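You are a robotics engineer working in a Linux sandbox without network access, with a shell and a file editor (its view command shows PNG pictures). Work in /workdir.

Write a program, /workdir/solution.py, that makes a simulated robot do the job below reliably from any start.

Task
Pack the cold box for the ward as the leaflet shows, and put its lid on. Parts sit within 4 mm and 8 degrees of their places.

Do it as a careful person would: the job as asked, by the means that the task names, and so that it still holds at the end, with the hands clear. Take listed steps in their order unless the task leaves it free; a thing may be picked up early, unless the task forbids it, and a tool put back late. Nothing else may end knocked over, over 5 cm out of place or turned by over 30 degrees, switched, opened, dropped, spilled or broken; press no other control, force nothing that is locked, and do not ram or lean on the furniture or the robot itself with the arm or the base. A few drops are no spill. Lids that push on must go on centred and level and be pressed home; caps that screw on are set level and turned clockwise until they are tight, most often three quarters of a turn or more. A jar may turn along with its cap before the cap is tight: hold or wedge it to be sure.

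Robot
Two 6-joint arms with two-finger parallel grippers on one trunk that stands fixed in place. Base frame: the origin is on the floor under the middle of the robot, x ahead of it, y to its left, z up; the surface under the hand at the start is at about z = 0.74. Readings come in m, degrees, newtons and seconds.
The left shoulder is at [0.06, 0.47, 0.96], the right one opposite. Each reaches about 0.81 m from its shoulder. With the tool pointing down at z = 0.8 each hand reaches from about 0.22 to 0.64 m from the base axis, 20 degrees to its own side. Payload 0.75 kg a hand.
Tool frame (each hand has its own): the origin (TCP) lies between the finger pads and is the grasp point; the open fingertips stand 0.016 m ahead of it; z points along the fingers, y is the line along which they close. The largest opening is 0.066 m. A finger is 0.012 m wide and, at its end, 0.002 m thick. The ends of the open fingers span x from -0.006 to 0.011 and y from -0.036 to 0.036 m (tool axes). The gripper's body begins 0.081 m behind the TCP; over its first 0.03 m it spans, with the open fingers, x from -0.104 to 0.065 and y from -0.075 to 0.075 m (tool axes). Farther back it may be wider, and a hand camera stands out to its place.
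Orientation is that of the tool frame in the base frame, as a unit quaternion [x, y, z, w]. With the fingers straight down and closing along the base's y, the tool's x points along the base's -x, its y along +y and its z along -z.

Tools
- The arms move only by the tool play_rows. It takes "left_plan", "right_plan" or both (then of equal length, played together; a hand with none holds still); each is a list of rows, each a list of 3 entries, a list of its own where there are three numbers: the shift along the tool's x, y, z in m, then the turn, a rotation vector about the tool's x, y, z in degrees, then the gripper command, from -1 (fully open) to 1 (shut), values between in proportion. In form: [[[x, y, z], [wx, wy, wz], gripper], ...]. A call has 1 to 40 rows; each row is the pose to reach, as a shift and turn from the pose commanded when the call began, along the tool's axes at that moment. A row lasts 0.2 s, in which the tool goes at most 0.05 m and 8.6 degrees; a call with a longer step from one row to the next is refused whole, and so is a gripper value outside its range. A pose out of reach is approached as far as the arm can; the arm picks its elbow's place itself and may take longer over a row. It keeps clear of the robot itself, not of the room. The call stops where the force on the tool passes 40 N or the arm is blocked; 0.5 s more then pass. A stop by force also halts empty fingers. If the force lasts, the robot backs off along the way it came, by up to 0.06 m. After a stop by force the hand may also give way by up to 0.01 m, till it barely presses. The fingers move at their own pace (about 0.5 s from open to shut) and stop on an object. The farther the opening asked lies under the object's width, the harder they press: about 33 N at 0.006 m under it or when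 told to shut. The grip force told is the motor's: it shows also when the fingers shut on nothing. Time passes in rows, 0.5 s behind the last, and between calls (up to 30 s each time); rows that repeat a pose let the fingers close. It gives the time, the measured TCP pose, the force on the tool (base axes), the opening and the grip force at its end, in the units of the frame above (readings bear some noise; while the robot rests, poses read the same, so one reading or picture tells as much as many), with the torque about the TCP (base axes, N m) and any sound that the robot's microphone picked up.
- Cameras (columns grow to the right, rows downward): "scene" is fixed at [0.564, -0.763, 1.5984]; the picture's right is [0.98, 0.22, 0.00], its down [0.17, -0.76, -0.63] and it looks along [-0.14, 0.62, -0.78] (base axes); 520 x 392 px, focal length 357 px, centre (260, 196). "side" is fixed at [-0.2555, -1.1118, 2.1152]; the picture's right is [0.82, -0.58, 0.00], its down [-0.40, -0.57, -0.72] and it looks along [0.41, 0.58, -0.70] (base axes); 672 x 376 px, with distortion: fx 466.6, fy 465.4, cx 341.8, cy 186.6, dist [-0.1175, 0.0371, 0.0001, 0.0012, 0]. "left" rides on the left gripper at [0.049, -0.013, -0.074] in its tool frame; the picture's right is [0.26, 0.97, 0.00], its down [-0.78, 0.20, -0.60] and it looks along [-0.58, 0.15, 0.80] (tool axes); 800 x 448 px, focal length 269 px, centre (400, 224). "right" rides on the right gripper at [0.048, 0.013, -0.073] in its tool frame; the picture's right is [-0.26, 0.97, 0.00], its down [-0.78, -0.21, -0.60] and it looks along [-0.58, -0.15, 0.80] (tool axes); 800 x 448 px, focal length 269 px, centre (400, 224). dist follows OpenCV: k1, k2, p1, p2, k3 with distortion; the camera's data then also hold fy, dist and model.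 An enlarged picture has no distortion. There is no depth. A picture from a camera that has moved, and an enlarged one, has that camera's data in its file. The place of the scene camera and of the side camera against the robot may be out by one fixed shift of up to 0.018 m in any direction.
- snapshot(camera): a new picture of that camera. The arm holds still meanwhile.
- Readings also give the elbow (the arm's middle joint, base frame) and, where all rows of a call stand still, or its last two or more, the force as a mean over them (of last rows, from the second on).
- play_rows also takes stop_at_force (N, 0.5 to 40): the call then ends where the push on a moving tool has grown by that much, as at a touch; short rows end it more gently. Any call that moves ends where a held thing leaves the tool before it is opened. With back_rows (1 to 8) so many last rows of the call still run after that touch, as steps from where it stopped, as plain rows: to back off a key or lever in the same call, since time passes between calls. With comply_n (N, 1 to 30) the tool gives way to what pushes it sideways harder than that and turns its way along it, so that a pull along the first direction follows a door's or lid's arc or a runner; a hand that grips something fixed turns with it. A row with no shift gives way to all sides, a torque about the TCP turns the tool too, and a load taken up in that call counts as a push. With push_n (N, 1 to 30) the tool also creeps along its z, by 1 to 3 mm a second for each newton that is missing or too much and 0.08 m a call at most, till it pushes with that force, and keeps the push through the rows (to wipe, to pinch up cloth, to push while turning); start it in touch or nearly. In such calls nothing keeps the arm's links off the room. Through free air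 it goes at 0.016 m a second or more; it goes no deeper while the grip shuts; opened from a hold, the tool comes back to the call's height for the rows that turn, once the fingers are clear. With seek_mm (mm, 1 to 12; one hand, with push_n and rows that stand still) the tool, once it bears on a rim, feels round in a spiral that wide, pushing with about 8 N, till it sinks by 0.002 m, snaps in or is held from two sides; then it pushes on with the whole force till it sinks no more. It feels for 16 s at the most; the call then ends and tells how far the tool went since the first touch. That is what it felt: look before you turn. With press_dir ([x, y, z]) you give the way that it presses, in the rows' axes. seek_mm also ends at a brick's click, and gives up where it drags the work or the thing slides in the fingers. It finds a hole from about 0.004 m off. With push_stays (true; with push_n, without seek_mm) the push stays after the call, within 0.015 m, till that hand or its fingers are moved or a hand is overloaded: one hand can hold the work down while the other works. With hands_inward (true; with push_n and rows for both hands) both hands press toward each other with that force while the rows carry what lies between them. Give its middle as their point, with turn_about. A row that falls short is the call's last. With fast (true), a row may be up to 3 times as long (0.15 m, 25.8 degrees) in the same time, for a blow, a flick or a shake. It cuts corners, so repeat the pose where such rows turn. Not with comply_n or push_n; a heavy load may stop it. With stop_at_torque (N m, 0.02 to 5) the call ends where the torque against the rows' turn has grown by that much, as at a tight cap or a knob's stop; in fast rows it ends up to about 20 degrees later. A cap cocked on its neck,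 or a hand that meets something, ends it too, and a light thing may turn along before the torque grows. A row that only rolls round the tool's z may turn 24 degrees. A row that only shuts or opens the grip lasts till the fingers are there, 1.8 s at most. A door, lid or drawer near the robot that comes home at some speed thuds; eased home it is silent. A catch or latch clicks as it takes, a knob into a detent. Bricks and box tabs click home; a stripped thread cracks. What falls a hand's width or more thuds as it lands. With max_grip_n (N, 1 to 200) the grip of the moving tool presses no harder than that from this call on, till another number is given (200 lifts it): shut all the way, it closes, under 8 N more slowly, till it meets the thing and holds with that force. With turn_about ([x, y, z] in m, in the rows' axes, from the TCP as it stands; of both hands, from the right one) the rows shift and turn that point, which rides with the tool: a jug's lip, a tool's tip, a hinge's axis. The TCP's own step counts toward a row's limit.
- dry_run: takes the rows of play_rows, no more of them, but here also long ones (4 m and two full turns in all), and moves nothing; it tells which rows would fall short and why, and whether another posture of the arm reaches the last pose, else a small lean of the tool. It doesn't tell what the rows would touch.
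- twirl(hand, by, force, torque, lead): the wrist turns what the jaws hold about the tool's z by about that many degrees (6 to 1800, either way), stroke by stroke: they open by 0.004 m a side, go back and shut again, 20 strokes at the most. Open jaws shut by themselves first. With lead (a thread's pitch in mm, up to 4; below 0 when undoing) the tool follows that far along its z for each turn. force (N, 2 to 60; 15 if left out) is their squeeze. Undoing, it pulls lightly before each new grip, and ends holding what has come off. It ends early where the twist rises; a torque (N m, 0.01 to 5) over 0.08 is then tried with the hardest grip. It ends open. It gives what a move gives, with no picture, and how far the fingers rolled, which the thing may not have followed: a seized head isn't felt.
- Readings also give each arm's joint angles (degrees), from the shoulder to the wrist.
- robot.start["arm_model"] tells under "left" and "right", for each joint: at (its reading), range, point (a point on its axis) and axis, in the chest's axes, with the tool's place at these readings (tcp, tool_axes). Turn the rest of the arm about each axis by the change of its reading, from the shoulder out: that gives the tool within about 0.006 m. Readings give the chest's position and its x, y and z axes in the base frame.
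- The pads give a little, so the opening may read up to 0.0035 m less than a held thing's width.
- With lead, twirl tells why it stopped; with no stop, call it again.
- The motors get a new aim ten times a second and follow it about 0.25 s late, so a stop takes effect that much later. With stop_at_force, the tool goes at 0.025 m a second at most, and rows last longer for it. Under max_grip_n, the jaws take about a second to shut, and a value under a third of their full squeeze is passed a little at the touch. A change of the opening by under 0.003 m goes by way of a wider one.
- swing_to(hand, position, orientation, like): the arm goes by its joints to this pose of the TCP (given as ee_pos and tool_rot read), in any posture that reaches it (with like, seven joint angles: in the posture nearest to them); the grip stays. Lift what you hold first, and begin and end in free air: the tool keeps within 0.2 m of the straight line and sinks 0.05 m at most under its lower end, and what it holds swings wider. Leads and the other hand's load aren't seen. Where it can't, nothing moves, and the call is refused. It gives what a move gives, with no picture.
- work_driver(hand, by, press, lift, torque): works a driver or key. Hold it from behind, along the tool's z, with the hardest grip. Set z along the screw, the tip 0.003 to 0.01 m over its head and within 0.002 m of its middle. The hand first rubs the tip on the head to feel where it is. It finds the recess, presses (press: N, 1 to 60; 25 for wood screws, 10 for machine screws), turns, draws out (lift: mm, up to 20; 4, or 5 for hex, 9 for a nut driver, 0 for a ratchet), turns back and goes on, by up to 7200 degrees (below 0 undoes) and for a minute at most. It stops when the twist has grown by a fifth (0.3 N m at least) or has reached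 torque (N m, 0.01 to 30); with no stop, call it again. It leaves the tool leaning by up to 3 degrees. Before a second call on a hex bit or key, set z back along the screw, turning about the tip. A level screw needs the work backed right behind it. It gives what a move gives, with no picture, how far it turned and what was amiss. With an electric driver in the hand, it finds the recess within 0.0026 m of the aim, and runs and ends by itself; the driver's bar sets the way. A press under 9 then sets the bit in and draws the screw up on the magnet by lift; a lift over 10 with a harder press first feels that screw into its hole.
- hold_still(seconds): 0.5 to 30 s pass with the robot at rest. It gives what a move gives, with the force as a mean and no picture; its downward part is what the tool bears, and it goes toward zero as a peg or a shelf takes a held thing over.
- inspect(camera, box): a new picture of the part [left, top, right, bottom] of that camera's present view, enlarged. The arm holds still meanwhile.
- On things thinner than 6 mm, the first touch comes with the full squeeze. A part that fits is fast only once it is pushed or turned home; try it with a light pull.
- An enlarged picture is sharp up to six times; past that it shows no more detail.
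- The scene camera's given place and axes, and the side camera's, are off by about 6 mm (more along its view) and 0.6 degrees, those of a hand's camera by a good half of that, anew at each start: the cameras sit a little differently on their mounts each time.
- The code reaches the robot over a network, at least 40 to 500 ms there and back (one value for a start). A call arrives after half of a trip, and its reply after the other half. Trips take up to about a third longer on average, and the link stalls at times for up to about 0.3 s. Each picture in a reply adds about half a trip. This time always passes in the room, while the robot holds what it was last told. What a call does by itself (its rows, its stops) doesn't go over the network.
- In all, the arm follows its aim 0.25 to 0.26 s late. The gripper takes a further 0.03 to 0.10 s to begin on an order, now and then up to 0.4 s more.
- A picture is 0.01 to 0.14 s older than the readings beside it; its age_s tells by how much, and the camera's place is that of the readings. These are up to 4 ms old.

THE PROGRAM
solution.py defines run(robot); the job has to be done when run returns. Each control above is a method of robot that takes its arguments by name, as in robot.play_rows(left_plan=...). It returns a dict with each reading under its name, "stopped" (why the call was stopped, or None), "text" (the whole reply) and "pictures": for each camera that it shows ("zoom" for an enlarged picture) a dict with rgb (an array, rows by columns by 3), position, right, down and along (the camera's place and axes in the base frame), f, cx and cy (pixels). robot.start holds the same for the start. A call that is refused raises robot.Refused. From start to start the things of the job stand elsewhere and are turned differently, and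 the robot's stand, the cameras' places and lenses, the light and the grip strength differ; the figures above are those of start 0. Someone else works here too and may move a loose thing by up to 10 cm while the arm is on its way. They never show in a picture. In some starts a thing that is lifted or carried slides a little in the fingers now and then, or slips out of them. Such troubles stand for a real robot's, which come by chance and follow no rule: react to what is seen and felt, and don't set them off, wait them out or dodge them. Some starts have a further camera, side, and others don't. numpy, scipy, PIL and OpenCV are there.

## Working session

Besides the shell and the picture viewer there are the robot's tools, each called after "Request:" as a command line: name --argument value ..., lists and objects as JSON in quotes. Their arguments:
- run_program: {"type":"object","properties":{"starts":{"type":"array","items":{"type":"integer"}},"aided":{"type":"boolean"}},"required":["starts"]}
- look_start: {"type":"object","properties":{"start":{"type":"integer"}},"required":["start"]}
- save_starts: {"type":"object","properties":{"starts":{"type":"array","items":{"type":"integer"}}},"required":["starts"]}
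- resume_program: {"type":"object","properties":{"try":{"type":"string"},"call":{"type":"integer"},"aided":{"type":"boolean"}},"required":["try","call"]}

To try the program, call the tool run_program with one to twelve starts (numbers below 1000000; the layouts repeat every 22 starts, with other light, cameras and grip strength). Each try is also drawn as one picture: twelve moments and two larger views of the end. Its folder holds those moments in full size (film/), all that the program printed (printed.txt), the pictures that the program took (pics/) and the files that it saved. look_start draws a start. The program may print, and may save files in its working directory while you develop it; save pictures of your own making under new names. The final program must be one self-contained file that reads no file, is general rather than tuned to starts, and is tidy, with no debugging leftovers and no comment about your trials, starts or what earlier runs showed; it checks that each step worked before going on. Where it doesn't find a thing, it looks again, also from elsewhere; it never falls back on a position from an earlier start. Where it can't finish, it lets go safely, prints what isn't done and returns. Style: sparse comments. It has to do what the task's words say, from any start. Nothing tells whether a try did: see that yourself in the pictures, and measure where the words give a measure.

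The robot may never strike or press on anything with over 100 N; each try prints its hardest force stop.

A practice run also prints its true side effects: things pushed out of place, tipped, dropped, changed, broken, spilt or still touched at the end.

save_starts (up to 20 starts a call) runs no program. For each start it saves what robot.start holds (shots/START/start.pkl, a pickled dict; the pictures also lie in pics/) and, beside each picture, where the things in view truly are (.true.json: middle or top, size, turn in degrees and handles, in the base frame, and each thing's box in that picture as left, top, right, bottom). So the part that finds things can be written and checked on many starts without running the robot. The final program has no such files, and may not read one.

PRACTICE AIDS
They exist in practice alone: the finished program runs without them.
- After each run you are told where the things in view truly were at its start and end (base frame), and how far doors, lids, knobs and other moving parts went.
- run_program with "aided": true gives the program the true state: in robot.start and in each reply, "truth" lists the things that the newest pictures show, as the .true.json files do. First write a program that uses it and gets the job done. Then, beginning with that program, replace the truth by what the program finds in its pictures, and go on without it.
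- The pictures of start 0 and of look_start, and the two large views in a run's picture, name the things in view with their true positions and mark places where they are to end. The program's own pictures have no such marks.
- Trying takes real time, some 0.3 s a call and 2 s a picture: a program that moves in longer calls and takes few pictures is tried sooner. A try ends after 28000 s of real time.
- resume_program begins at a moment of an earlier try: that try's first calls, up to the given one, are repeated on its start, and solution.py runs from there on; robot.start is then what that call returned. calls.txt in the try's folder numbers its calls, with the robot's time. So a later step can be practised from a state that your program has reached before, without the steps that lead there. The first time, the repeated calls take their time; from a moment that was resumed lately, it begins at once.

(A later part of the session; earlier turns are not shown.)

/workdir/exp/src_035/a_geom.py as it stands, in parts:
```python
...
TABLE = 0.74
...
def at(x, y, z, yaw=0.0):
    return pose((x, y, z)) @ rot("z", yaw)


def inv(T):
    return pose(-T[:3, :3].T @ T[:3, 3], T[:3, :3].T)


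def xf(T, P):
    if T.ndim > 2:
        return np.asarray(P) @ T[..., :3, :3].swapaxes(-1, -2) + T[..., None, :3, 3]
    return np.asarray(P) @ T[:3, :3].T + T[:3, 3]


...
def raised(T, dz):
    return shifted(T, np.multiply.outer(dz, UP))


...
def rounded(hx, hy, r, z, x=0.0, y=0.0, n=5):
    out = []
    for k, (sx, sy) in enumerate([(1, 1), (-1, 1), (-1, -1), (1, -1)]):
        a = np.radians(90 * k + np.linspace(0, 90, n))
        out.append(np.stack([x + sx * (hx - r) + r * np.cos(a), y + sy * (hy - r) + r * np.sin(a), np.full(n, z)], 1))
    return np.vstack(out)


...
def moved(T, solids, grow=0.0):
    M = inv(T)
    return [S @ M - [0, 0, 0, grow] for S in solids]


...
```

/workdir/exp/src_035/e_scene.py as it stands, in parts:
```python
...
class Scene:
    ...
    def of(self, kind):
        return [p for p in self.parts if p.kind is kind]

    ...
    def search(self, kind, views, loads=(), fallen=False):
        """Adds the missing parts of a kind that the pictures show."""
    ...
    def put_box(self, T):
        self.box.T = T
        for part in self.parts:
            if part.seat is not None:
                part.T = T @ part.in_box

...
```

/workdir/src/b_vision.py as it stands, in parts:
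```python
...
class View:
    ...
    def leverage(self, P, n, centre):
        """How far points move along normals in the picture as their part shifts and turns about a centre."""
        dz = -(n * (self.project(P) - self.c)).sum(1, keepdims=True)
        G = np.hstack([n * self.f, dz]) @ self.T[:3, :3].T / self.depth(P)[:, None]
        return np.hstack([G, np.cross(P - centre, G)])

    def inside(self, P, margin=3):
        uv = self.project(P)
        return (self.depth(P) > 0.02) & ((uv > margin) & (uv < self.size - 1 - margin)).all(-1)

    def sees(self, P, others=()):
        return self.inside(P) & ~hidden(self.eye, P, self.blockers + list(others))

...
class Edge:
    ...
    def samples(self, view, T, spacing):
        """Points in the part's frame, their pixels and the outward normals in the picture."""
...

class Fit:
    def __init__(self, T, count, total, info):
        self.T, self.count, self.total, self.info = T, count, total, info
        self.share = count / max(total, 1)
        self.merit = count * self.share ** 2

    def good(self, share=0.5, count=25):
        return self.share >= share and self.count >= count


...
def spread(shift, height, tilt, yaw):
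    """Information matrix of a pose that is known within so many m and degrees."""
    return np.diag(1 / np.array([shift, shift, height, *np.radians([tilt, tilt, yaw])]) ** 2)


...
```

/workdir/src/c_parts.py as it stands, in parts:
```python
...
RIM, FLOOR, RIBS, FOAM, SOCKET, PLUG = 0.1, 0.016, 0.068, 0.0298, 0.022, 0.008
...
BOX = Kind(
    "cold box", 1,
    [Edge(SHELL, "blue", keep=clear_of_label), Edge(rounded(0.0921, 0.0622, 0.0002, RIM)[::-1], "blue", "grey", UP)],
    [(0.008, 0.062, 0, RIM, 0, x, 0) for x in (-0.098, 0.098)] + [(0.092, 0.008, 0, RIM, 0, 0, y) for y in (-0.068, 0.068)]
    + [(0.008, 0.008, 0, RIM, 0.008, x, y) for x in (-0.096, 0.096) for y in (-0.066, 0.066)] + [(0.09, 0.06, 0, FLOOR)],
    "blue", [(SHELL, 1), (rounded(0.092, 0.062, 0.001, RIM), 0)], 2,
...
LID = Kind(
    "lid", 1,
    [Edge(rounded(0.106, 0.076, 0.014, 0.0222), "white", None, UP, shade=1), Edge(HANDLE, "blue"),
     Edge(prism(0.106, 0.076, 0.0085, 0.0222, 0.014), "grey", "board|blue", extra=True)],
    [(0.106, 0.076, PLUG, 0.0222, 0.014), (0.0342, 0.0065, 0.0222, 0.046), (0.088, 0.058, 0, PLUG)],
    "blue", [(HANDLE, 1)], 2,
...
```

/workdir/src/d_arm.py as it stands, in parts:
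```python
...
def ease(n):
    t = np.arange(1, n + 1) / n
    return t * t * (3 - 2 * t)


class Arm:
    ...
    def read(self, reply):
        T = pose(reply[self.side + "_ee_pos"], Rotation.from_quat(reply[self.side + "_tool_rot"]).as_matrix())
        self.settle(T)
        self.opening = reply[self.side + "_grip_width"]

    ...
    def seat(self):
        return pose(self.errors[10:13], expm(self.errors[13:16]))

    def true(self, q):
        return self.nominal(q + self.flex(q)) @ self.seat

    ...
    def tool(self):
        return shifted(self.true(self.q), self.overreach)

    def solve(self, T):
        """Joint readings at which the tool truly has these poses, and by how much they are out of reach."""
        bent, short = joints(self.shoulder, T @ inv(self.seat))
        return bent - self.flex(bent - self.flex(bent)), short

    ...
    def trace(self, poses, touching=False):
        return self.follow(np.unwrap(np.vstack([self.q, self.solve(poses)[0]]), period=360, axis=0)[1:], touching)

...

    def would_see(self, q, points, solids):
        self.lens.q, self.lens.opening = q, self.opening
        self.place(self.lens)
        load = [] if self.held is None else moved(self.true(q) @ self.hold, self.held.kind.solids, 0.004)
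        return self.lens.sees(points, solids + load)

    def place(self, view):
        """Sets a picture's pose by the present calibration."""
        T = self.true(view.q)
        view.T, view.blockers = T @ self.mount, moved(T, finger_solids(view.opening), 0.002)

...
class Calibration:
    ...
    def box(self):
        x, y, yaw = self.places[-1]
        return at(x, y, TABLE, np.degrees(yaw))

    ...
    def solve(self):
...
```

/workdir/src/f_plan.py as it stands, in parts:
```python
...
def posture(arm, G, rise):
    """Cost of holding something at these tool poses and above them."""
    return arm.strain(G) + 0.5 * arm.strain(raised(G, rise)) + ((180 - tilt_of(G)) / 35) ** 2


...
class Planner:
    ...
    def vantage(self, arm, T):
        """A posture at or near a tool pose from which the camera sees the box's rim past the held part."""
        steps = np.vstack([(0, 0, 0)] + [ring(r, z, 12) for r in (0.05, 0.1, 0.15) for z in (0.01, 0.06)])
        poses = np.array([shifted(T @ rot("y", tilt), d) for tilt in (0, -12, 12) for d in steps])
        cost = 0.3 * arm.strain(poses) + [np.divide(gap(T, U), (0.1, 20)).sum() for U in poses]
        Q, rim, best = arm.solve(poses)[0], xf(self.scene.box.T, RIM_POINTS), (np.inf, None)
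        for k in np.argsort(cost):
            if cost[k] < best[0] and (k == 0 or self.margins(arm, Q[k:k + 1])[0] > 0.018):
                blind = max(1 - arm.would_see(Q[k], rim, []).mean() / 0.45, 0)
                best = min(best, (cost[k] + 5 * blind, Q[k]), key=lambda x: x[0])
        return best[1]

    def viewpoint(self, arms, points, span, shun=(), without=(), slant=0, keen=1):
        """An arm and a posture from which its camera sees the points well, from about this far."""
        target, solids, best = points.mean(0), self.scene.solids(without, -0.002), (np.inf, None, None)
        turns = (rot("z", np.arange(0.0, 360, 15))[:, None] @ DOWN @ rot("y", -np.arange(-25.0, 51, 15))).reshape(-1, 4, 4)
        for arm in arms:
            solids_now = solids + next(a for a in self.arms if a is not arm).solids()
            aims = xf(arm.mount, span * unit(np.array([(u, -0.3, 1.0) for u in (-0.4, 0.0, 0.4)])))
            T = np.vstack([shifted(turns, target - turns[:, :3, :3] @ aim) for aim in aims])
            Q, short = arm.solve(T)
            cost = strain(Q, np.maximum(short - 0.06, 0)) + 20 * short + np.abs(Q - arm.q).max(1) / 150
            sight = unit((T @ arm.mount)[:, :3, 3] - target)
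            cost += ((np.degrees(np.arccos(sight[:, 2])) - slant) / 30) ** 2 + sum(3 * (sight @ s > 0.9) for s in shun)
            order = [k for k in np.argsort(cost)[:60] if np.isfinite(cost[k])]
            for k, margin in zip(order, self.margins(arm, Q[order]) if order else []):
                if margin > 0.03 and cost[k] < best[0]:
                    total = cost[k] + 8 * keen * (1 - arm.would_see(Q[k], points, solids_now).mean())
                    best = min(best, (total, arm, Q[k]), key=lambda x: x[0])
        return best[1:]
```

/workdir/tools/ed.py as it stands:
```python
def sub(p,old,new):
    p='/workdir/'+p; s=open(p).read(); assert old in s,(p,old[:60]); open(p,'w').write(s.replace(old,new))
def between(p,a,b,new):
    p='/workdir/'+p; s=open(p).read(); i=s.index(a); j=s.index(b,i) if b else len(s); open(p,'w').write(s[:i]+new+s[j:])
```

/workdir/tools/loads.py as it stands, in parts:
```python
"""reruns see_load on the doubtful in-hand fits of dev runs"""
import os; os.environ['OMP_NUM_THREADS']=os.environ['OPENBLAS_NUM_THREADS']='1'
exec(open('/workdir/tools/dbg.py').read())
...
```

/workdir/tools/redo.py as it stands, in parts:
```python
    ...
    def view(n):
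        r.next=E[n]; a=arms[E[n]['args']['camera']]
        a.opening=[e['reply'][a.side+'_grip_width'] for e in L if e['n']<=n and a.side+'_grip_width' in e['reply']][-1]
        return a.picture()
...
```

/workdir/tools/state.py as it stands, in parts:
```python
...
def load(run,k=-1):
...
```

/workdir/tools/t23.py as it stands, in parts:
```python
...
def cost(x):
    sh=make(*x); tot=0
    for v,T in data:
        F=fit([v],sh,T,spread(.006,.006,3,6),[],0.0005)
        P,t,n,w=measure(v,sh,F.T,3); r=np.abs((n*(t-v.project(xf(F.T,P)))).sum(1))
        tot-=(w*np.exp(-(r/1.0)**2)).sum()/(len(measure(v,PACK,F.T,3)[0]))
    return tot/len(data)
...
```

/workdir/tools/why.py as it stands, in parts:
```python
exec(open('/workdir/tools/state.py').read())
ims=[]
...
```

```bash
cd /workdir && cat > /tmp/e.py <<'E'
exec(open('/workdir/tools/ed.py').read())
b='src/b_vision.py'
sub(b,"""class Fit:
""",'''def looseness(view, shape, T, others):
    """Variance of the place that a picture's edges would give a shape, summed over the axes."""
    solids, H = moved(T, shape.solids, -0.0017) + others, spread(0.008, 0.005, 1.2, 2)
    for edge in (e for e in shape.edges if not e.extra):
        P, _, n = edge.samples(view, T, 8)
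        ok = view.sees(xf(T, P), solids) & view.inside(xf(T, P), 10)
        J = view.leverage(xf(T, P[ok]), n[ok], xf(T, shape.centre))
        H += J.T @ J
    return np.trace(np.linalg.inv(H)[:3, :3])


class Fit:
''')
between('src/d_arm.py',"    def would_see(self","    def place(self",'''    def preview(self, q, solids=()):
        """The camera as it would stand at this posture, with these solids about."""
        self.lens.q, self.lens.opening = q, self.opening
        self.place(self.lens)
        self.lens.blockers += solids
        if self.held is not None:
            self.lens.blockers += moved(self.true(q) @ self.hold, self.held.kind.solids, 0.004)
        return self.lens

''')
f='src/f_plan.py'
sub(f,"arm.would_see(Q[k], rim, []).mean()","arm.preview(Q[k]).sees(rim).mean()")
sub(f,"without=(), slant=0, keen=1):","without=(), slant=0, flaw=None):")
sub(f,'''sees the points well, from about this far."""
''','''sees the points well, from about this far; flaw rates a view."""
        flaw = flaw or (lambda view: 8 * (1 - view.sees(points).mean()))
''')
sub(f,"""                    total = cost[k] + 8 * keen * (1 - arm.would_see(Q[k], points, solids_now).mean())
                    best = min(best, (total, arm, Q[k]), key=lambda x: x[0])""",
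"""                    best = min(best, (cost[k] + flaw(arm.preview(Q[k], solids_now)), arm, Q[k]), key=lambda x: x[0])""")
E
python3 /tmp/e.py; grep -n "would_see\|keen" src/*.py; cat > /tmp/t3.py <<'E'
import os; os.environ['OMP_NUM_THREADS']=os.environ['OPENBLAS_NUM_THREADS']='1'
exec(open('/workdir/tools/state.py').read())
import time
S,P=load('035_start364')
lid=S.of(LID)[0]; seat=P.seats[-1]
for s in P.seats[:-1]:
    p=[p for p in S.of(s.kind) if p.seat is None][0]; p.seat=s; s.part=p; p.in_box=s.place
def sig(view,arm):
    T=raised(arm.tool@arm.hold,-.02); B=S.box.T
    return 1e3*np.sqrt(looseness(view,BOX,B,moved(T,LID.solids,.008))+looseness(view,LID,T,moved(B,BOX.solids)))
def pts(arm,zs,n): return np.vstack([xf(S.box.T, np.vstack([rounded(0.109, 0.079, 0.014, z, n=n) for z in zs])),xf(arm.tool @ arm.hold, LID.skin[::len(LID.skin) // 24])])
def old(h,arm,zs=(0,RIM),n=2):
    p=pts(arm,zs,n); return P.viewpoint([h],p,.31,slant=45,flaw=lambda v:16*(1-v.sees(p).mean()))[1]
def new(h,arm,z,span,w=2.5):
    return P.viewpoint([h],xf(S.box.T,[(0,0,z)]),span,without=[S.box],slant=45,flaw=lambda v:w*sig(v,arm))[1]
V={'old':old,'v1':lambda h,a:old(h,a,(0,0,RIM/2),4),'n.07/.31':lambda h,a:new(h,a,.07,.31),'n.05/.31':lambda h,a:new(h,a,.05,.31),'n.07/.28':lambda h,a:new(h,a,.07,.28),'n.05/.28':lambda h,a:new(h,a,.05,.28),'n.05/.34':lambda h,a:new(h,a,.05,.34)}
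res={k:[] for k in V}; ts={k:0 for k in V}
for x,y,yaw in [(x,y,yaw) for x,y in((.305,0),(.34,.04),(.34,-.04)) for yaw in(-94,-110,-80,-135,-165,13,40)]:
    S.put_box(at(x,y,TABLE,yaw))
    for arm in S.arms[1:]:
        helper=S.arms[arm is S.arms[0]]; helper.q=helper.home; helper.held=None
        c=seat.ease.copy(); ok=np.isfinite(c); c[ok]+=posture(arm,S.box.T@seat.T@LID.grasps[ok],seat.rise); i=np.unravel_index(c.argmin(),c.shape)
        arm.held,arm.hold=lid,inv(LID.grasps[i]); arm.q=arm.solve(raised(S.box.T@seat.T@LID.grasps[i],seat.rise))[0]; arm.opening=.013
        row=[]
        for k,f in V.items():
            t=time.time(); q=f(helper,arm); ts[k]+=time.time()-t; r=9 if q is None else sig(helper.preview(q,arm.solids(.012)),arm); res[k].append(r); row.append('%s %.1f'%(k,r))
        print(x,y,yaw,'  '.join(row))
for k in V: print(k,'max %.1f mean %.2f'%(np.max(res[k]),np.mean(res[k])),'%.2f s'%(ts[k]/len(res[k])))
E
python3 /tmp/t3.py
```

```text
src/g_job.py:407:        _, q = self.plan.viewpoint([helper], points, 0.31, shun, slant=45, keen=2)
0.305 0 -94 old 3.3  v1 2.2  n.07/.31 1.9  n.05/.31 1.5  n.07/.28 9.0  n.05/.28 9.0  n.05/.34 1.3
0.305 0 -110 old 5.7  v1 2.3  n.07/.31 1.8  n.05/.31 1.4  n.07/.28 9.0  n.05/.28 9.0  n.05/.34 1.4
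0.305 0 -80 old 2.3  v1 2.3  n.07/.31 1.5  n.05/.31 1.4  n.07/.28 2.0  n.05/.28 9.0  n.05/.34 1.6
0.305 0 -135 old 2.4  v1 1.8  n.07/.31 1.5  n.05/.31 1.1  n.07/.28 1.8  n.05/.28 1.6  n.05/.34 1.3
0.305 0 -165 old 3.7  v1 2.0  n.07/.31 0.9  n.05/.31 0.8  n.07/.28 1.7  n.05/.28 1.6  n.05/.34 1.2
0.305 0 13 old 1.3  v1 1.9  n.07/.31 0.9  n.05/.31 0.9  n.07/.28 1.7  n.05/.28 1.5  n.05/.34 1.2
0.305 0 40 old 3.0  v1 2.2  n.07/.31 1.4  n.05/.31 1.2  n.07/.28 1.8  n.05/.28 1.5  n.05/.34 1.4
0.34 0.04 -94 old 5.4  v1 2.2  n.07/.31 2.0  n.05/.31 1.5  n.07/.28 2.4  n.05/.28 2.4  n.05/.34 1.3
0.34 0.04 -110 old 6.0  v1 2.3  n.07/.31 1.8  n.05/.31 1.4  n.07/.28 3.3  n.05/.28 2.4  n.05/.34 1.4
0.34 0.04 -80 old 5.6  v1 2.3  n.07/.31 1.9  n.05/.31 1.7  n.07/.28 1.9  n.05/.28 2.4  n.05/.34 1.6
0.34 0.04 -135 old 3.7  v1 1.7  n.07/.31 1.4  n.05/.31 1.1  n.07/.28 1.8  n.05/.28 1.6  n.05/.34 1.3
0.34 0.04 -165 old 3.7  v1 2.0  n.07/.31 0.9  n.05/.31 0.8  n.07/.28 0.9  n.05/.28 1.0  n.05/.34 1.2
0.34 0.04 13 old 2.0  v1 1.9  n.07/.31 0.9  n.05/.31 0.9  n.07/.28 0.9  n.05/.28 0.9  n.05/.34 1.2
0.34 0.04 40 old 3.8  v1 2.2  n.07/.31 1.1  n.05/.31 1.2  n.07/.28 1.8  n.05/.28 1.5  n.05/.34 1.2
0.34 -0.04 -94 old 6.0  v1 2.2  n.07/.31 1.7  n.05/.31 1.5  n.07/.28 9.0  n.05/.28 9.0  n.05/.34 1.4
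0.34 -0.04 -110 old 6.0  v1 2.3  n.07/.31 1.5  n.05/.31 1.4  n.07/.28 9.0  n.05/.28 9.0  n.05/.34 1.4
0.34 -0.04 -80 old 3.4  v1 2.3  n.07/.31 1.9  n.05/.31 1.7  n.07/.28 2.0  n.05/.28 3.5  n.05/.34 1.6
0.34 -0.04 -135 old 3.7  v1 1.8  n.07/.31 1.4  n.05/.31 1.1  n.07/.28 1.8  n.05/.28 1.6  n.05/.34 1.3
0.34 -0.04 -165 old 3.7  v1 2.0  n.07/.31 0.9  n.05/.31 0.8  n.07/.28 1.8  n.05/.28 1.1  n.05/.34 1.2
0.34 -0.04 13 old 1.3  v1 1.9  n.07/.31 0.9  n.05/.31 0.9  n.07/.28 1.7  n.05/.28 1.1  n.05/.34 1.2
0.34 -0.04 40 old 3.0  v1 2.2  n.07/.31 1.1  n.05/.31 1.2  n.07/.28 1.8  n.05/.28 1.5  n.05/.34 1.4
old max 6.0 mean 3.76 0.03 s
v1 max 2.3 mean 2.10 0.03 s
n.07/.31 max 2.0 mean 1.40 0.09 s
n.05/.31 max 1.7 mean 1.22 0.07 s
n.07/.28 max 9.0 mean 3.20 0.03 s
n.05/.28 max 9.0 mean 3.44 0.02 s
n.05/.34 max 1.6 mean 1.33 0.15 s
```

```bash
cd /workdir && python3 - <<'E'
import glob,re,collections,numpy as np
H={'cool':((84,52),(10,57)),'vial insert':((84,52),(62,58)),'vial':((22,),(15,15)),'logger':((22,),(15,6)),'lid':((8,),(88,58))}
st=collections.defaultdict(list)
for f in glob.glob('runs/03[1256]_*/debug.txt'):
    for l in open(f):
        if 'MOVE' in l: k=next((k for k in H if 'MOVE '+k in l),None)
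        m=re.search(r'enter \[(\S+) (\S+) (\S+) mm (\S+) (\S+) ',l)
        if m:
            x,y,z,a,b=map(float,m.groups()); hs,(hx,hy)=H[k]; h=min(hs,key=lambda h:abs(h-8-z))
            c=z+abs(np.radians(a))*hy+abs(np.radians(b))*hx
            st[k].append((z-h,c-h))
for k,v in st.items():
    v=np.array(v); ok=(v[:,0]<-4.5)&(v[:,1]<-2.5); print(k,len(v),'accepted',ok.sum(),'would now be refused',(ok&(v[:,1]>-4)).sum())
E
```

```text
cool 189 accepted 186 would now be refused 0
vial insert 93 accepted 92 would now be refused 0
vial 153 accepted 138 would now be refused 0
logger 48 accepted 46 would now be refused 0
lid 47 accepted 46 would now be refused 1
```

```bash
cd /workdir && wc -l src/*.py && cat mk.sh mkfinal.sh tools/ed.py && cat src/g_job.py
```

```text
   186 src/a_geom.py
   270 src/b_vision.py
   258 src/c_parts.py
   359 src/d_arm.py
   256 src/e_scene.py
   370 src/f_plan.py
   506 src/g_job.py
  2205 total
#!/bin/sh
cd /workdir && cat src/*.py dev/rec.py > solution.py && python3 -c "import solution"
#!/bin/sh
cd /workdir && cat src/*.py | grep -v 'if DEBUG: DEBUG' > solution.py && python3 -c "import solution"
def sub(p,old,new):
    p='/workdir/'+p; s=open(p).read(); assert old in s,(p,old[:60]); open(p,'w').write(s.replace(old,new))
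def between(p,a,b,new):
    p='/workdir/'+p; s=open(p).read(); i=s.index(a); j=s.index(b,i) if b else len(s); open(p,'w').write(s[:i]+new+s[j:])


# ---------------------------------------------------------------- the job

SURVEY = [(0.46, 0.2, 1.02, -150, -10), (0.46, 0.2, 1.02, -90, -10), (0.3, 0.22, 1.02, -30, 0), (0.52, 0.3, 1.02, 30, 5)]
ORDER = [PACK, INSERT, VIAL, LOGGER, LID]
BULKY = [PACK, INSERT, LID]


class Lowering:
    """Guides a held part down into a seat; sight measures part and box anew and tells whether it could."""

    def __init__(self, scene, arm, seat, turn):
        self.scene, self.arm, self.seat, self.turn = scene, arm, seat, turn

    def place(self, height, aside=(0, 0)):
        return self.scene.box.T @ at(*aside, height) @ (self.seat.place if height < 0 else self.seat.T) @ self.turn

    def goal(self, height, aside=(0, 0)):
        return self.place(height, aside) @ inv(self.arm.hold)

    def miss(self, aside=(0, 0)):
        """Sideways error of the part's foot, its height over the seat, and that of its highest corner."""
        foot = self.seat.kind.foot
        off = xf(inv(self.place(0, aside)) @ self.arm.tool @ self.arm.hold, foot) - foot
        return norm(off[:, :2], axis=1).max(), off[:, 2].mean(), off[:, 2].max()

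    def align(self, sight, height, aside, allowed):
        for _ in range(4):
            self.arm.line(self.goal(height + 0.008, aside), 0.008, lead=0.5)
            seen = sight()
            if DEBUG: DEBUG("miss", self, aside, "align")
            if not seen or self.miss(aside)[0] > 0.014:
                return False
            if self.miss(aside)[0] < allowed:
                return True
        return self.miss(aside)[0] < 2 * allowed

    def enter(self, sight, height, aside, allowed):
        """Passes a gate; if an edge catches and rides up, the next try keeps away from that side."""
        aside = np.array([aside, 0.0])
        for _ in range(3):
            if not self.align(sight, height, aside, allowed):
                return False
            self.arm.line(self.goal(height - 0.012, aside), 0.004, touching=True, lead=0.3)
            seen = sight()
            if DEBUG: DEBUG("miss", self, aside, "enter")
            _, middle, corner = self.miss()
            if seen and middle < height - 0.0045 and corner < height - 0.0025:
                return True
            if seen and corner - middle > 0.003:
                aside = aside + 0.0018 * unit((inv(self.scene.box.T) @ self.arm.tool @ self.arm.hold)[:2, 2])
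            self.arm.relax()
            self.arm.line(raised(self.arm.tool, 0.006 + corner - middle))
        return False

    def elbow_room(self, goal):
        """A sideways step that takes the fingers away from what is close to them at this pose."""
        steps = np.vstack([(0, 0, 0), ring(0.001, 0, 12)])
        room = clearance(xf(shifted(np.array([goal] * len(steps)), steps), hand_points(self.arm.opening)), self.scene.standing())
        return steps[room.argmax()] * (room[0] < 0.0035)

    def sink(self, sight):
        """Goes on down in short steps, and eases off sideways where the part or a finger binds."""
        arm, ease, binds = self.arm, np.zeros(3), 0
        while binds < 4:
            height = self.miss()[1] - 0.014 if self.miss()[1] > 0.019 else 0.003 if self.miss()[1] > 0.009 else -0.002
            away = self.elbow_room(self.goal(height)) * min(binds + (self.seat.kind is PACK), 3)
            goal = shifted(self.goal(height), ease + away)
            arm.line(goal, 0.005, touching=True, lead=0.5)
            if DEBUG: DEBUG("miss", self, (0, 0), "home")
            if self.miss()[1] < 0.004 and height < 0:
                return
            if self.miss()[1] > height + 0.006:
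                binds, ease = binds + 1, ease + 0.001 * unit((goal - arm.tool)[:3, 3] * [1, 1, 0]) * (not away.any())
                arm.relax()
                if self.miss()[1] > 0.009:
                    arm.line(raised(arm.tool, 0.004))
                    sight()

    def lower(self, sight):
        """True with the part down in its seat, or so deep in its guide that it slides home; False with it back above the box."""
        if all(self.enter(sight, *gate) for gate in self.seat.gates):
            self.sink(sight)
            if self.miss()[1] < max(0.007, min(self.seat.gates[-1][0] - 0.008, 0.02)):
                return True
        self.arm.line(raised(self.arm.tool, self.seat.rise - self.miss()[1]), 0.008)
        return False


class Job:
    def __init__(self, robot):
        self.arms = [Arm(robot, side) for side in ("left", "right")]
        self.scene = Scene(self.arms)
        self.plan = Planner(self.scene)
        self.fumbles = 0

    def other(self, arm):
        return self.arms[arm is self.arms[0]]

    def go(self, arm, q, alone=True):
        if alone:
            self.park(self.other(arm))
        for _ in range(3):
            if arm.swing(self.plan.route(arm, q)):
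                return
            arm.line(raised(arm.tool, 0.03))
        raise Stuck("the %s arm is blocked" % arm.side)

    def park(self, arm):
        if np.abs(arm.q - arm.home).max() > 5:
            self.go(arm, arm.home, alone=False)

    def look(self, arm, doubt=0.012):
        view = arm.picture()
        view.load_seen = arm.held is not None and arm.see_load(view, self.scene.solids())
        self.scene.update(view, doubt)
        return view

    def look_at(self, points, span, shun=(), doubt=0.012, **options):
        arm, q = self.plan.viewpoint([a for a in self.arms if a.held is None], points, span, shun, **options)
        if arm is not None:
            arm.aperture = 0.066
            self.go(arm, q)
            return self.look(arm, doubt)

    # ---- finding things

    def tour(self):
        views = []
        for arm in sorted(self.arms, key=lambda a: -np.abs(a.q - a.home).max()):
            arm.aperture = 0.066
            for q in [arm.solve(arm.station(*s))[0] for s in SURVEY] + [arm.home]:
                self.go(arm, q)
                views.append(arm.picture())
        return views

    def survey(self):
        scene, views = self.scene, self.tour()
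        for arm in self.arms:
            arm.find_fingers([v for v in views if v.arm is arm])
        for view in views:
            view.arm.place(view)
        scene.find_box(views)
        if scene.box is None:
            raise Stuck("the cold box was not found")
        for kind in KINDS[1:]:
            scene.search(kind, views)
        for view in views:
            scene.map_ground(view)
        if scene.label_side(views) < 0:
            scene.put_box(scene.box.T @ rot("z", 180))
        for kind in KINDS[1:]:
            self.find(kind)

    def find(self, kind, near=None, views=()):
        """Looks for missing parts of a kind: in pictures at hand, round a point, then all over the table."""
        scene, views = self.scene, list(views)

        def missing():
            if len(scene.of(kind)) < kind.count and views:
                scene.search(kind, views, fallen=True)
            return len(scene.of(kind)) < kind.count

        points = [] if near is None else [near[:2]] * 3
        points += [(x, y) for y in (0.15, -0.15, 0.45, -0.45) for x in (0.35, 0.62)]
        shun = []
        for x, y in points:
            if not missing():
                return
            area = ring(0.09, TABLE + 0.03, 12, x, y)
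            view = self.look_at(area, 0.32, shun if near is not None and len(shun) < 3 else ())
            if view is not None:
                views.append(view)
                shun.append(unit(view.eye - area.mean(0)))
        if missing():
            raise Stuck("a %s was not found" % kind.name)

    def look_again(self, part, views=()):
        if part.kind is BOX:
            return self.find_box_again(0.03)
        self.scene.parts.remove(part)
        self.find(part.kind, part.centre, views)
        found = self.scene.parts[-1]
        if norm(found.centre - part.centre) < 0.01:
            found.misses = part.misses + 0.3

    def find_box_again(self, doubt):
        box, shun = self.scene.box, []
        for span in (0.3, 0.36, 0.42):
            view = self.look_at(xf(box.T, RIM_POINTS), span, shun, doubt=doubt, slant=20)
            if view is not None and box.seen is view:
                return
            shun += [] if view is None else [unit(view.eye - box.centre)]
        raise Stuck("the cold box is no longer to be seen")

    # ---- taking and leaving

    def take(self, move):
        """Grips a part; False if it is not where it was, or the grip fails."""
        arm, part, kind, scene = move.arm, move.part, move.part.kind, self.scene
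        planned, G = part.T, grasp_poses(kind, part.T)[0][move.index]
        gape = move.width + (SLACK, TIGHT)[nearing(G[None], np.array([move.width]), scene.standing([part])).argmin()]
        arm.aperture = min(gape, 0.066)
        self.go(arm, arm.solve(backed(G, APPROACH))[0])
        view = self.look(arm)
        if part not in scene.parts:
            return False
        if part.seen is not view:
            part.misses[move.index] += 1
            self.look_again(part, [view])
            return False
        if max(np.divide(gap(planned, part.T), (0.015, 12))) > 1:
            return False
        G = grasp_poses(kind, part.T)[0][move.index]
        arrived = arm.line(backed(G, 0.035)) and arm.reach(G)
        if DEBUG: DEBUG("grasp", arm, G, part)
        if arrived:
            before = arm.tool
            arm.grip(0)
            if -0.006 < arm.opening - move.width < 0.003:
                arm.held, arm.hold_seen, arm.hold_width = part, False, arm.opening
                arm.hold = kind.squared(inv(before) @ part.T, xf(kind.grasps[move.index], PINCH))
                return True
            arm.grip(gape)
        part.misses[move.index] += 2
        arm.line(backed(arm.tool, APPROACH))
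        self.fumbles += 1
        if self.fumbles > 10:
            raise Stuck("the %s cannot be gripped" % kind.name)
        self.look_again(part)
        return False

    def let_go(self, arm, lift):
        arm.relax()
        opening = self.plan.widest(arm)
        part, arm.held = arm.held, None
        part.T = arm.tool @ arm.hold
        arm.grip(opening)
        arm.line(raised(arm.tool, lift), 0.008)

    def set_down(self, arm, target=None):
        """Leaves the held part on the table; if no place will do, where it came from."""
        part = arm.held
        for last in (False, False, False, False, True):
            if target is None or not np.isfinite(posture(arm, target @ inv(arm.hold), CARRY)):
                target = self.plan.resting_place(arm)
            if target is None or last:
                target = part.T
            self.go(arm, arm.solve(raised(target, CARRY) @ inv(arm.hold))[0])
            self.look(arm)
            if last or clearance(xf(target, part.kind.skin), self.scene.standing()) > 0.01:
                arm.line(raised(target, 0.008) @ inv(arm.hold), lead=0.7)
                arm.line(raised(target, -0.01) @ inv(arm.hold), 0.004, touching=True)
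                if DEBUG: DEBUG("down", arm, target)
                if last or xf(arm.tool @ arm.hold, part.kind.points)[:, 2].min() < TABLE + 0.01:
                    self.let_go(arm, CARRY + 0.02)
                    part.T, part.misses = part.kind.levelled(part.T), 0 * part.misses
                    return
                arm.relax()
                arm.line(raised(arm.tool, CARRY))
            self.plan.barred.append(Part(part.kind, target))
            target = None

    def carry_out(self, move):
        arm, part = move.arm, move.part
        if DEBUG: DEBUG("move", move)
        if not self.take(move):
            return
        to_rim = TABLE + HOVER - xf(part.T, part.kind.points)[:, 2].min()
        try:
            arm.line(raised(arm.tool, max(to_rim * self.scene.holds(part), CARRY)), 0.008)
            self.look(arm)
            if move.target is not None:
                self.set_down(arm, move.target)
            elif not self.seat(arm):
                self.set_down(arm)
        except Slipped:
            if DEBUG: DEBUG("SLIPPED")
            self.recover(arm)

    def recover(self, arm):
        """Finds a part that has slipped from the hand; if it has slid into a seat, it stays there."""
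        part, arm.held = arm.held, None
        part.T = arm.tool @ arm.hold
        arm.grip(self.plan.widest(arm))
        arm.line(raised(arm.tool, CARRY))
        self.look_again(part)
        found = self.scene.parts[-1]
        lies = inv(self.scene.box.T) @ found.T
        for seat in self.plan.free(part.kind) * (part.kind is self.next_kind() and part.kind is not LID):
            if max(np.divide(seat.error(lies), (0.008, 10))) < 1:
                self.packed(found, seat, lies)

    # ---- the box

    def drag(self, move):
        arm, scene = move.arm, self.scene
        if DEBUG: DEBUG("move", move)
        if not self.take(move):
            return
        start = scene.box.T
        rows = np.rint(199 * ease(int(gap(start, move.target)[0] / 0.01) + 8)).astype(int)
        path = drag_path(start, move.target, move.sidestep, 200)[rows]
        try:
            arm.trace(raised(path @ inv(start) @ arm.tool, 0.002), touching=True)
            scene.put_box(arm.tool @ arm.hold)
            self.let_go(arm, 0.06)
        except Slipped:
            arm.held = None
            scene.put_box(arm.tool @ arm.hold)
            arm.line(raised(arm.tool, 0.06))
        scene.calibration.box_moved()
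        self.find_box_again(0.03)

    def bring_box(self):
        """Draws the box to where both hands reach into it, after clearing its way."""
        plan, fixed = self.plan, []
        for _ in range(16):
            found = plan.box_plan(fixed)
            if DEBUG: DEBUG("boxplan", found, fixed)
            if found is None:
                break
            move, in_way = found
            way = [Part(BOX, T) for T in drag_path(self.scene.box.T, move.target, move.sidestep)]
            if not in_way:
                self.drag(move)
                fixed = []
            elif aside := plan.aside(in_way[0], way, move.target) or plan.freeing(in_way[0]):
                self.carry_out(aside)
            else:
                fixed.append(in_way[0])

    def take_stock(self):
        """Maps the table afresh and thinks the box's place over."""
        self.scene.bare[:], self.plan.barred = 0, []
        for view in self.tour():
            self.scene.map_ground(view)
        self.bring_box()

    # ---- packing

    def seat(self, arm):
        """Lowers the held part into its seat and leaves it there; False if it is still in the hand."""
        scene, part, shun = self.scene, arm.held, []
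        for attempt in range(4):
            seat, turn = self.plan.best_seat(arm)
            if seat is None:
                return False
            way = Lowering(scene, arm, seat, turn)
            sight = self.hover(way, attempt > 1, shun)
            if sight is not None and way.lower(sight):
                break
        else:
            return False
        if part.kind is LID:
            arm.press(18, 2)
        self.let_go(arm, max(seat.rise - 0.035, 0.05))
        self.packed(part, seat, seat.T @ turn, self.other(arm) if part.kind is LID else arm)
        return True

    def packed(self, part, seat, in_box, witness=None):
        seat.part, part.seat, part.in_box = part, seat, in_box
        self.scene.put_box(self.scene.box.T)
        self.scene.calibration.box_moved()
        self.check(part, [witness and self.look(witness)])

    def hover(self, way, by_feel, shun):
        """Brings the part over its seat; gives the function that measures both, or None if the box is not where it was."""
        arm, scene, over = way.arm, self.scene, way.goal(way.seat.rise)
        kind, watcher = arm.held.kind, functools.cache(lambda: self.watcher(arm, shun))

        def watched(view=None):
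            lies = watcher()()
            if lies is not None and kind is LID:
                arm.hold = inv(arm.tool) @ scene.box.T @ lies
            elif lies is not None:
                scene.put_box(arm.tool @ arm.hold @ inv(lies))
                scene.box.seen = view
            return lies is not None

        def sight():
            if kind is LID:
                return watched()
            view = self.look(arm)
            foot = (arm.tool @ arm.hold)[:3, 3]
            if kind in BULKY and foot[2] > TABLE + RIM - 0.018 and scene.blur(foot) > 0.0014:
                watched(view)
            return view.load_seen or by_feel and arm.hold_seen

        self.go(arm, arm.solve(over)[0] if kind is LID else self.plan.vantage(arm, over))
        first = None if kind is LID else self.look(arm)
        if not (first is not None and first is scene.box.seen or kind in BULKY and watched(first)):
            self.find_box_again(0.03)
        elif max(np.divide(gap(over, way.goal(way.seat.rise)), (0.02, 10))) < 1:
            if way.miss()[0] > 0.02:
                self.go(arm, arm.solve(way.goal(way.seat.rise))[0])
                watcher.cache_clear()
            return sight

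    def watcher(self, arm, shun):
        """Brings the other hand's camera to the box; gives a function that measures the held part's pose in the box's frame.
        A line of sight that does not serve is added to those to shun."""
        scene, helper, kind = self.scene, self.other(arm), arm.held.kind
        walls = xf(scene.box.T, np.vstack([rounded(0.109, 0.079, 0.014, z, n=4) for z in (0.0, 0.0, RIM / 2)]))
        points = np.vstack([walls, xf(arm.tool @ arm.hold, kind.skin[::len(kind.skin) // 24])])
        _, q = self.plan.viewpoint([helper], points, 0.31, shun, slant=45, keen=2)
        helper.aperture = 0.066
        self.go(helper, helper.home if q is None else q, alone=False)
        doubts = spread(0.008, 0.008, 1.5, 2) if kind is LID else spread(0.005, 0.001, 0.3, 0.4)
        box = None

        def watch():
            nonlocal box
            view = helper.picture()
            view.blockers += arm.solids(0.012)
            lies, start = inv(scene.box.T) @ arm.tool @ arm.hold, scene.box.T if box is None else box
            cover = moved(start @ lies, kind.solids, 0.008 if box is None else 0.004)
            F = None if box is None else fit([view], BOX, box, spread(0.0007, 0.0003, 0.1, 0.3), cover, 0.004)
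            steady = F is not None and (F.share >= 0.65 or F.total <= 20)
            if not steady:
                F = fit([view], BOX, start, spread(0.008, 0.005, 1.2, 2), cover, 0.012)
            if steady or F.good(0.6, 50) or F.good(0.85, 30):
                box = F.T
                G = best_of(fit([view], kind, box @ lies, doubts, moved(box, BOX.solids), d) for d in (0.005, 0.012))
                if DEBUG: DEBUG("watch", view, G, F, arm)
                if G.good(0.6, 35):
                    return inv(box) @ G.T
            shun.append(unit(view.eye - points.mean(0)))
        return watch

    def check(self, part, views):
        """Makes sure that a packed part sits right, from further sides if need be; if not, it counts as loose again."""
        scene, seat, shun = self.scene, part.seat, []
        top = xf(part.T, part.kind.points[part.kind.points[:, 2] > 0.45 * part.kind.height])
        part.seen, slant = None, 45 * (part.kind is LID)
        for k in range(3):
            view = views[-1] if k == 0 else self.look_at(top, 0.2 + part.kind.radius, shun, without=[part], slant=slant)
            if view is None:
                continue
            views.append(view)
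            shun.append(unit(view.eye - top.mean(0)))
            seen = scene.see_packed(part, view, scene.loads(view))
            if DEBUG: DEBUG("seated", part, view)
            if max(np.divide(seat.error(part.in_box), (0.0048, 7))) < 1 and (seen or scene.shows_top(part, view)):
                return
        seat.part = part.seat = None
        part.misses = 0 * part.misses
        if part.seen is None:
            self.look_again(part, [v for v in views[-1:] if v])

    def review(self):
        """Looks over all that is in the box."""
        view = self.look_at(xf(self.scene.box.T, rounded(0.08, 0.04, 0.01, 0.075, n=2)), 0.24)
        views = [view]
        for part in [p for p in self.scene.parts if p.seat is not None and p.kind is not INSERT]:
            self.check(part, views)

    def next_kind(self):
        return next((kind for kind in ORDER if self.plan.free(kind)), None)

    def pack(self):
        reviewed, stand, setbacks, idle = False, None, 0, 0
        for _ in range(50):
            kind = self.next_kind()
            if kind is None:
                return
            if stand is None or max(np.divide(gap(stand, self.scene.box.T), (0.03, 15))) > 1:
                self.bring_box()
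                stand = self.scene.box.T
            if kind is LID and not reviewed:
                self.review()
                reviewed = self.next_kind() is LID
                continue
            move, free = self.plan.choose(kind), self.plan.free(kind)
            if np.isfinite(move.cost) and idle < 6:
                self.carry_out(move)
                idle = (idle + 1) * (free == self.plan.free(kind))
                continue
            if setbacks == 4:
                raise Stuck("the %s cannot be brought to its place" % kind.name)
            setbacks, idle = setbacks + 1, 0
            self.look_again(move.part)
            self.take_stock()
        if self.next_kind() is not None:
            raise Stuck("the %s would not go into its place" % self.next_kind().name)

    def withdraw(self):
        for arm in sorted(self.arms, key=lambda a: a.held is None):
            with contextlib.suppress(Stuck, arm.robot.Refused):
                with contextlib.suppress(Slipped):
                    if arm.held is not None:
                        self.set_down(arm)
                arm.held = None
                self.park(arm)


def run(robot):
    job = Job(robot)
    try:
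        job.survey()
        job.pack()
        print("The cold box is packed and closed.")
    except (Stuck, robot.Refused) as why:
        print("Stopped: %s. Not in place: %s." % (why, ", ".join(s.kind.name for s in job.plan.seats if s.part is None)))
    job.withdraw()
```

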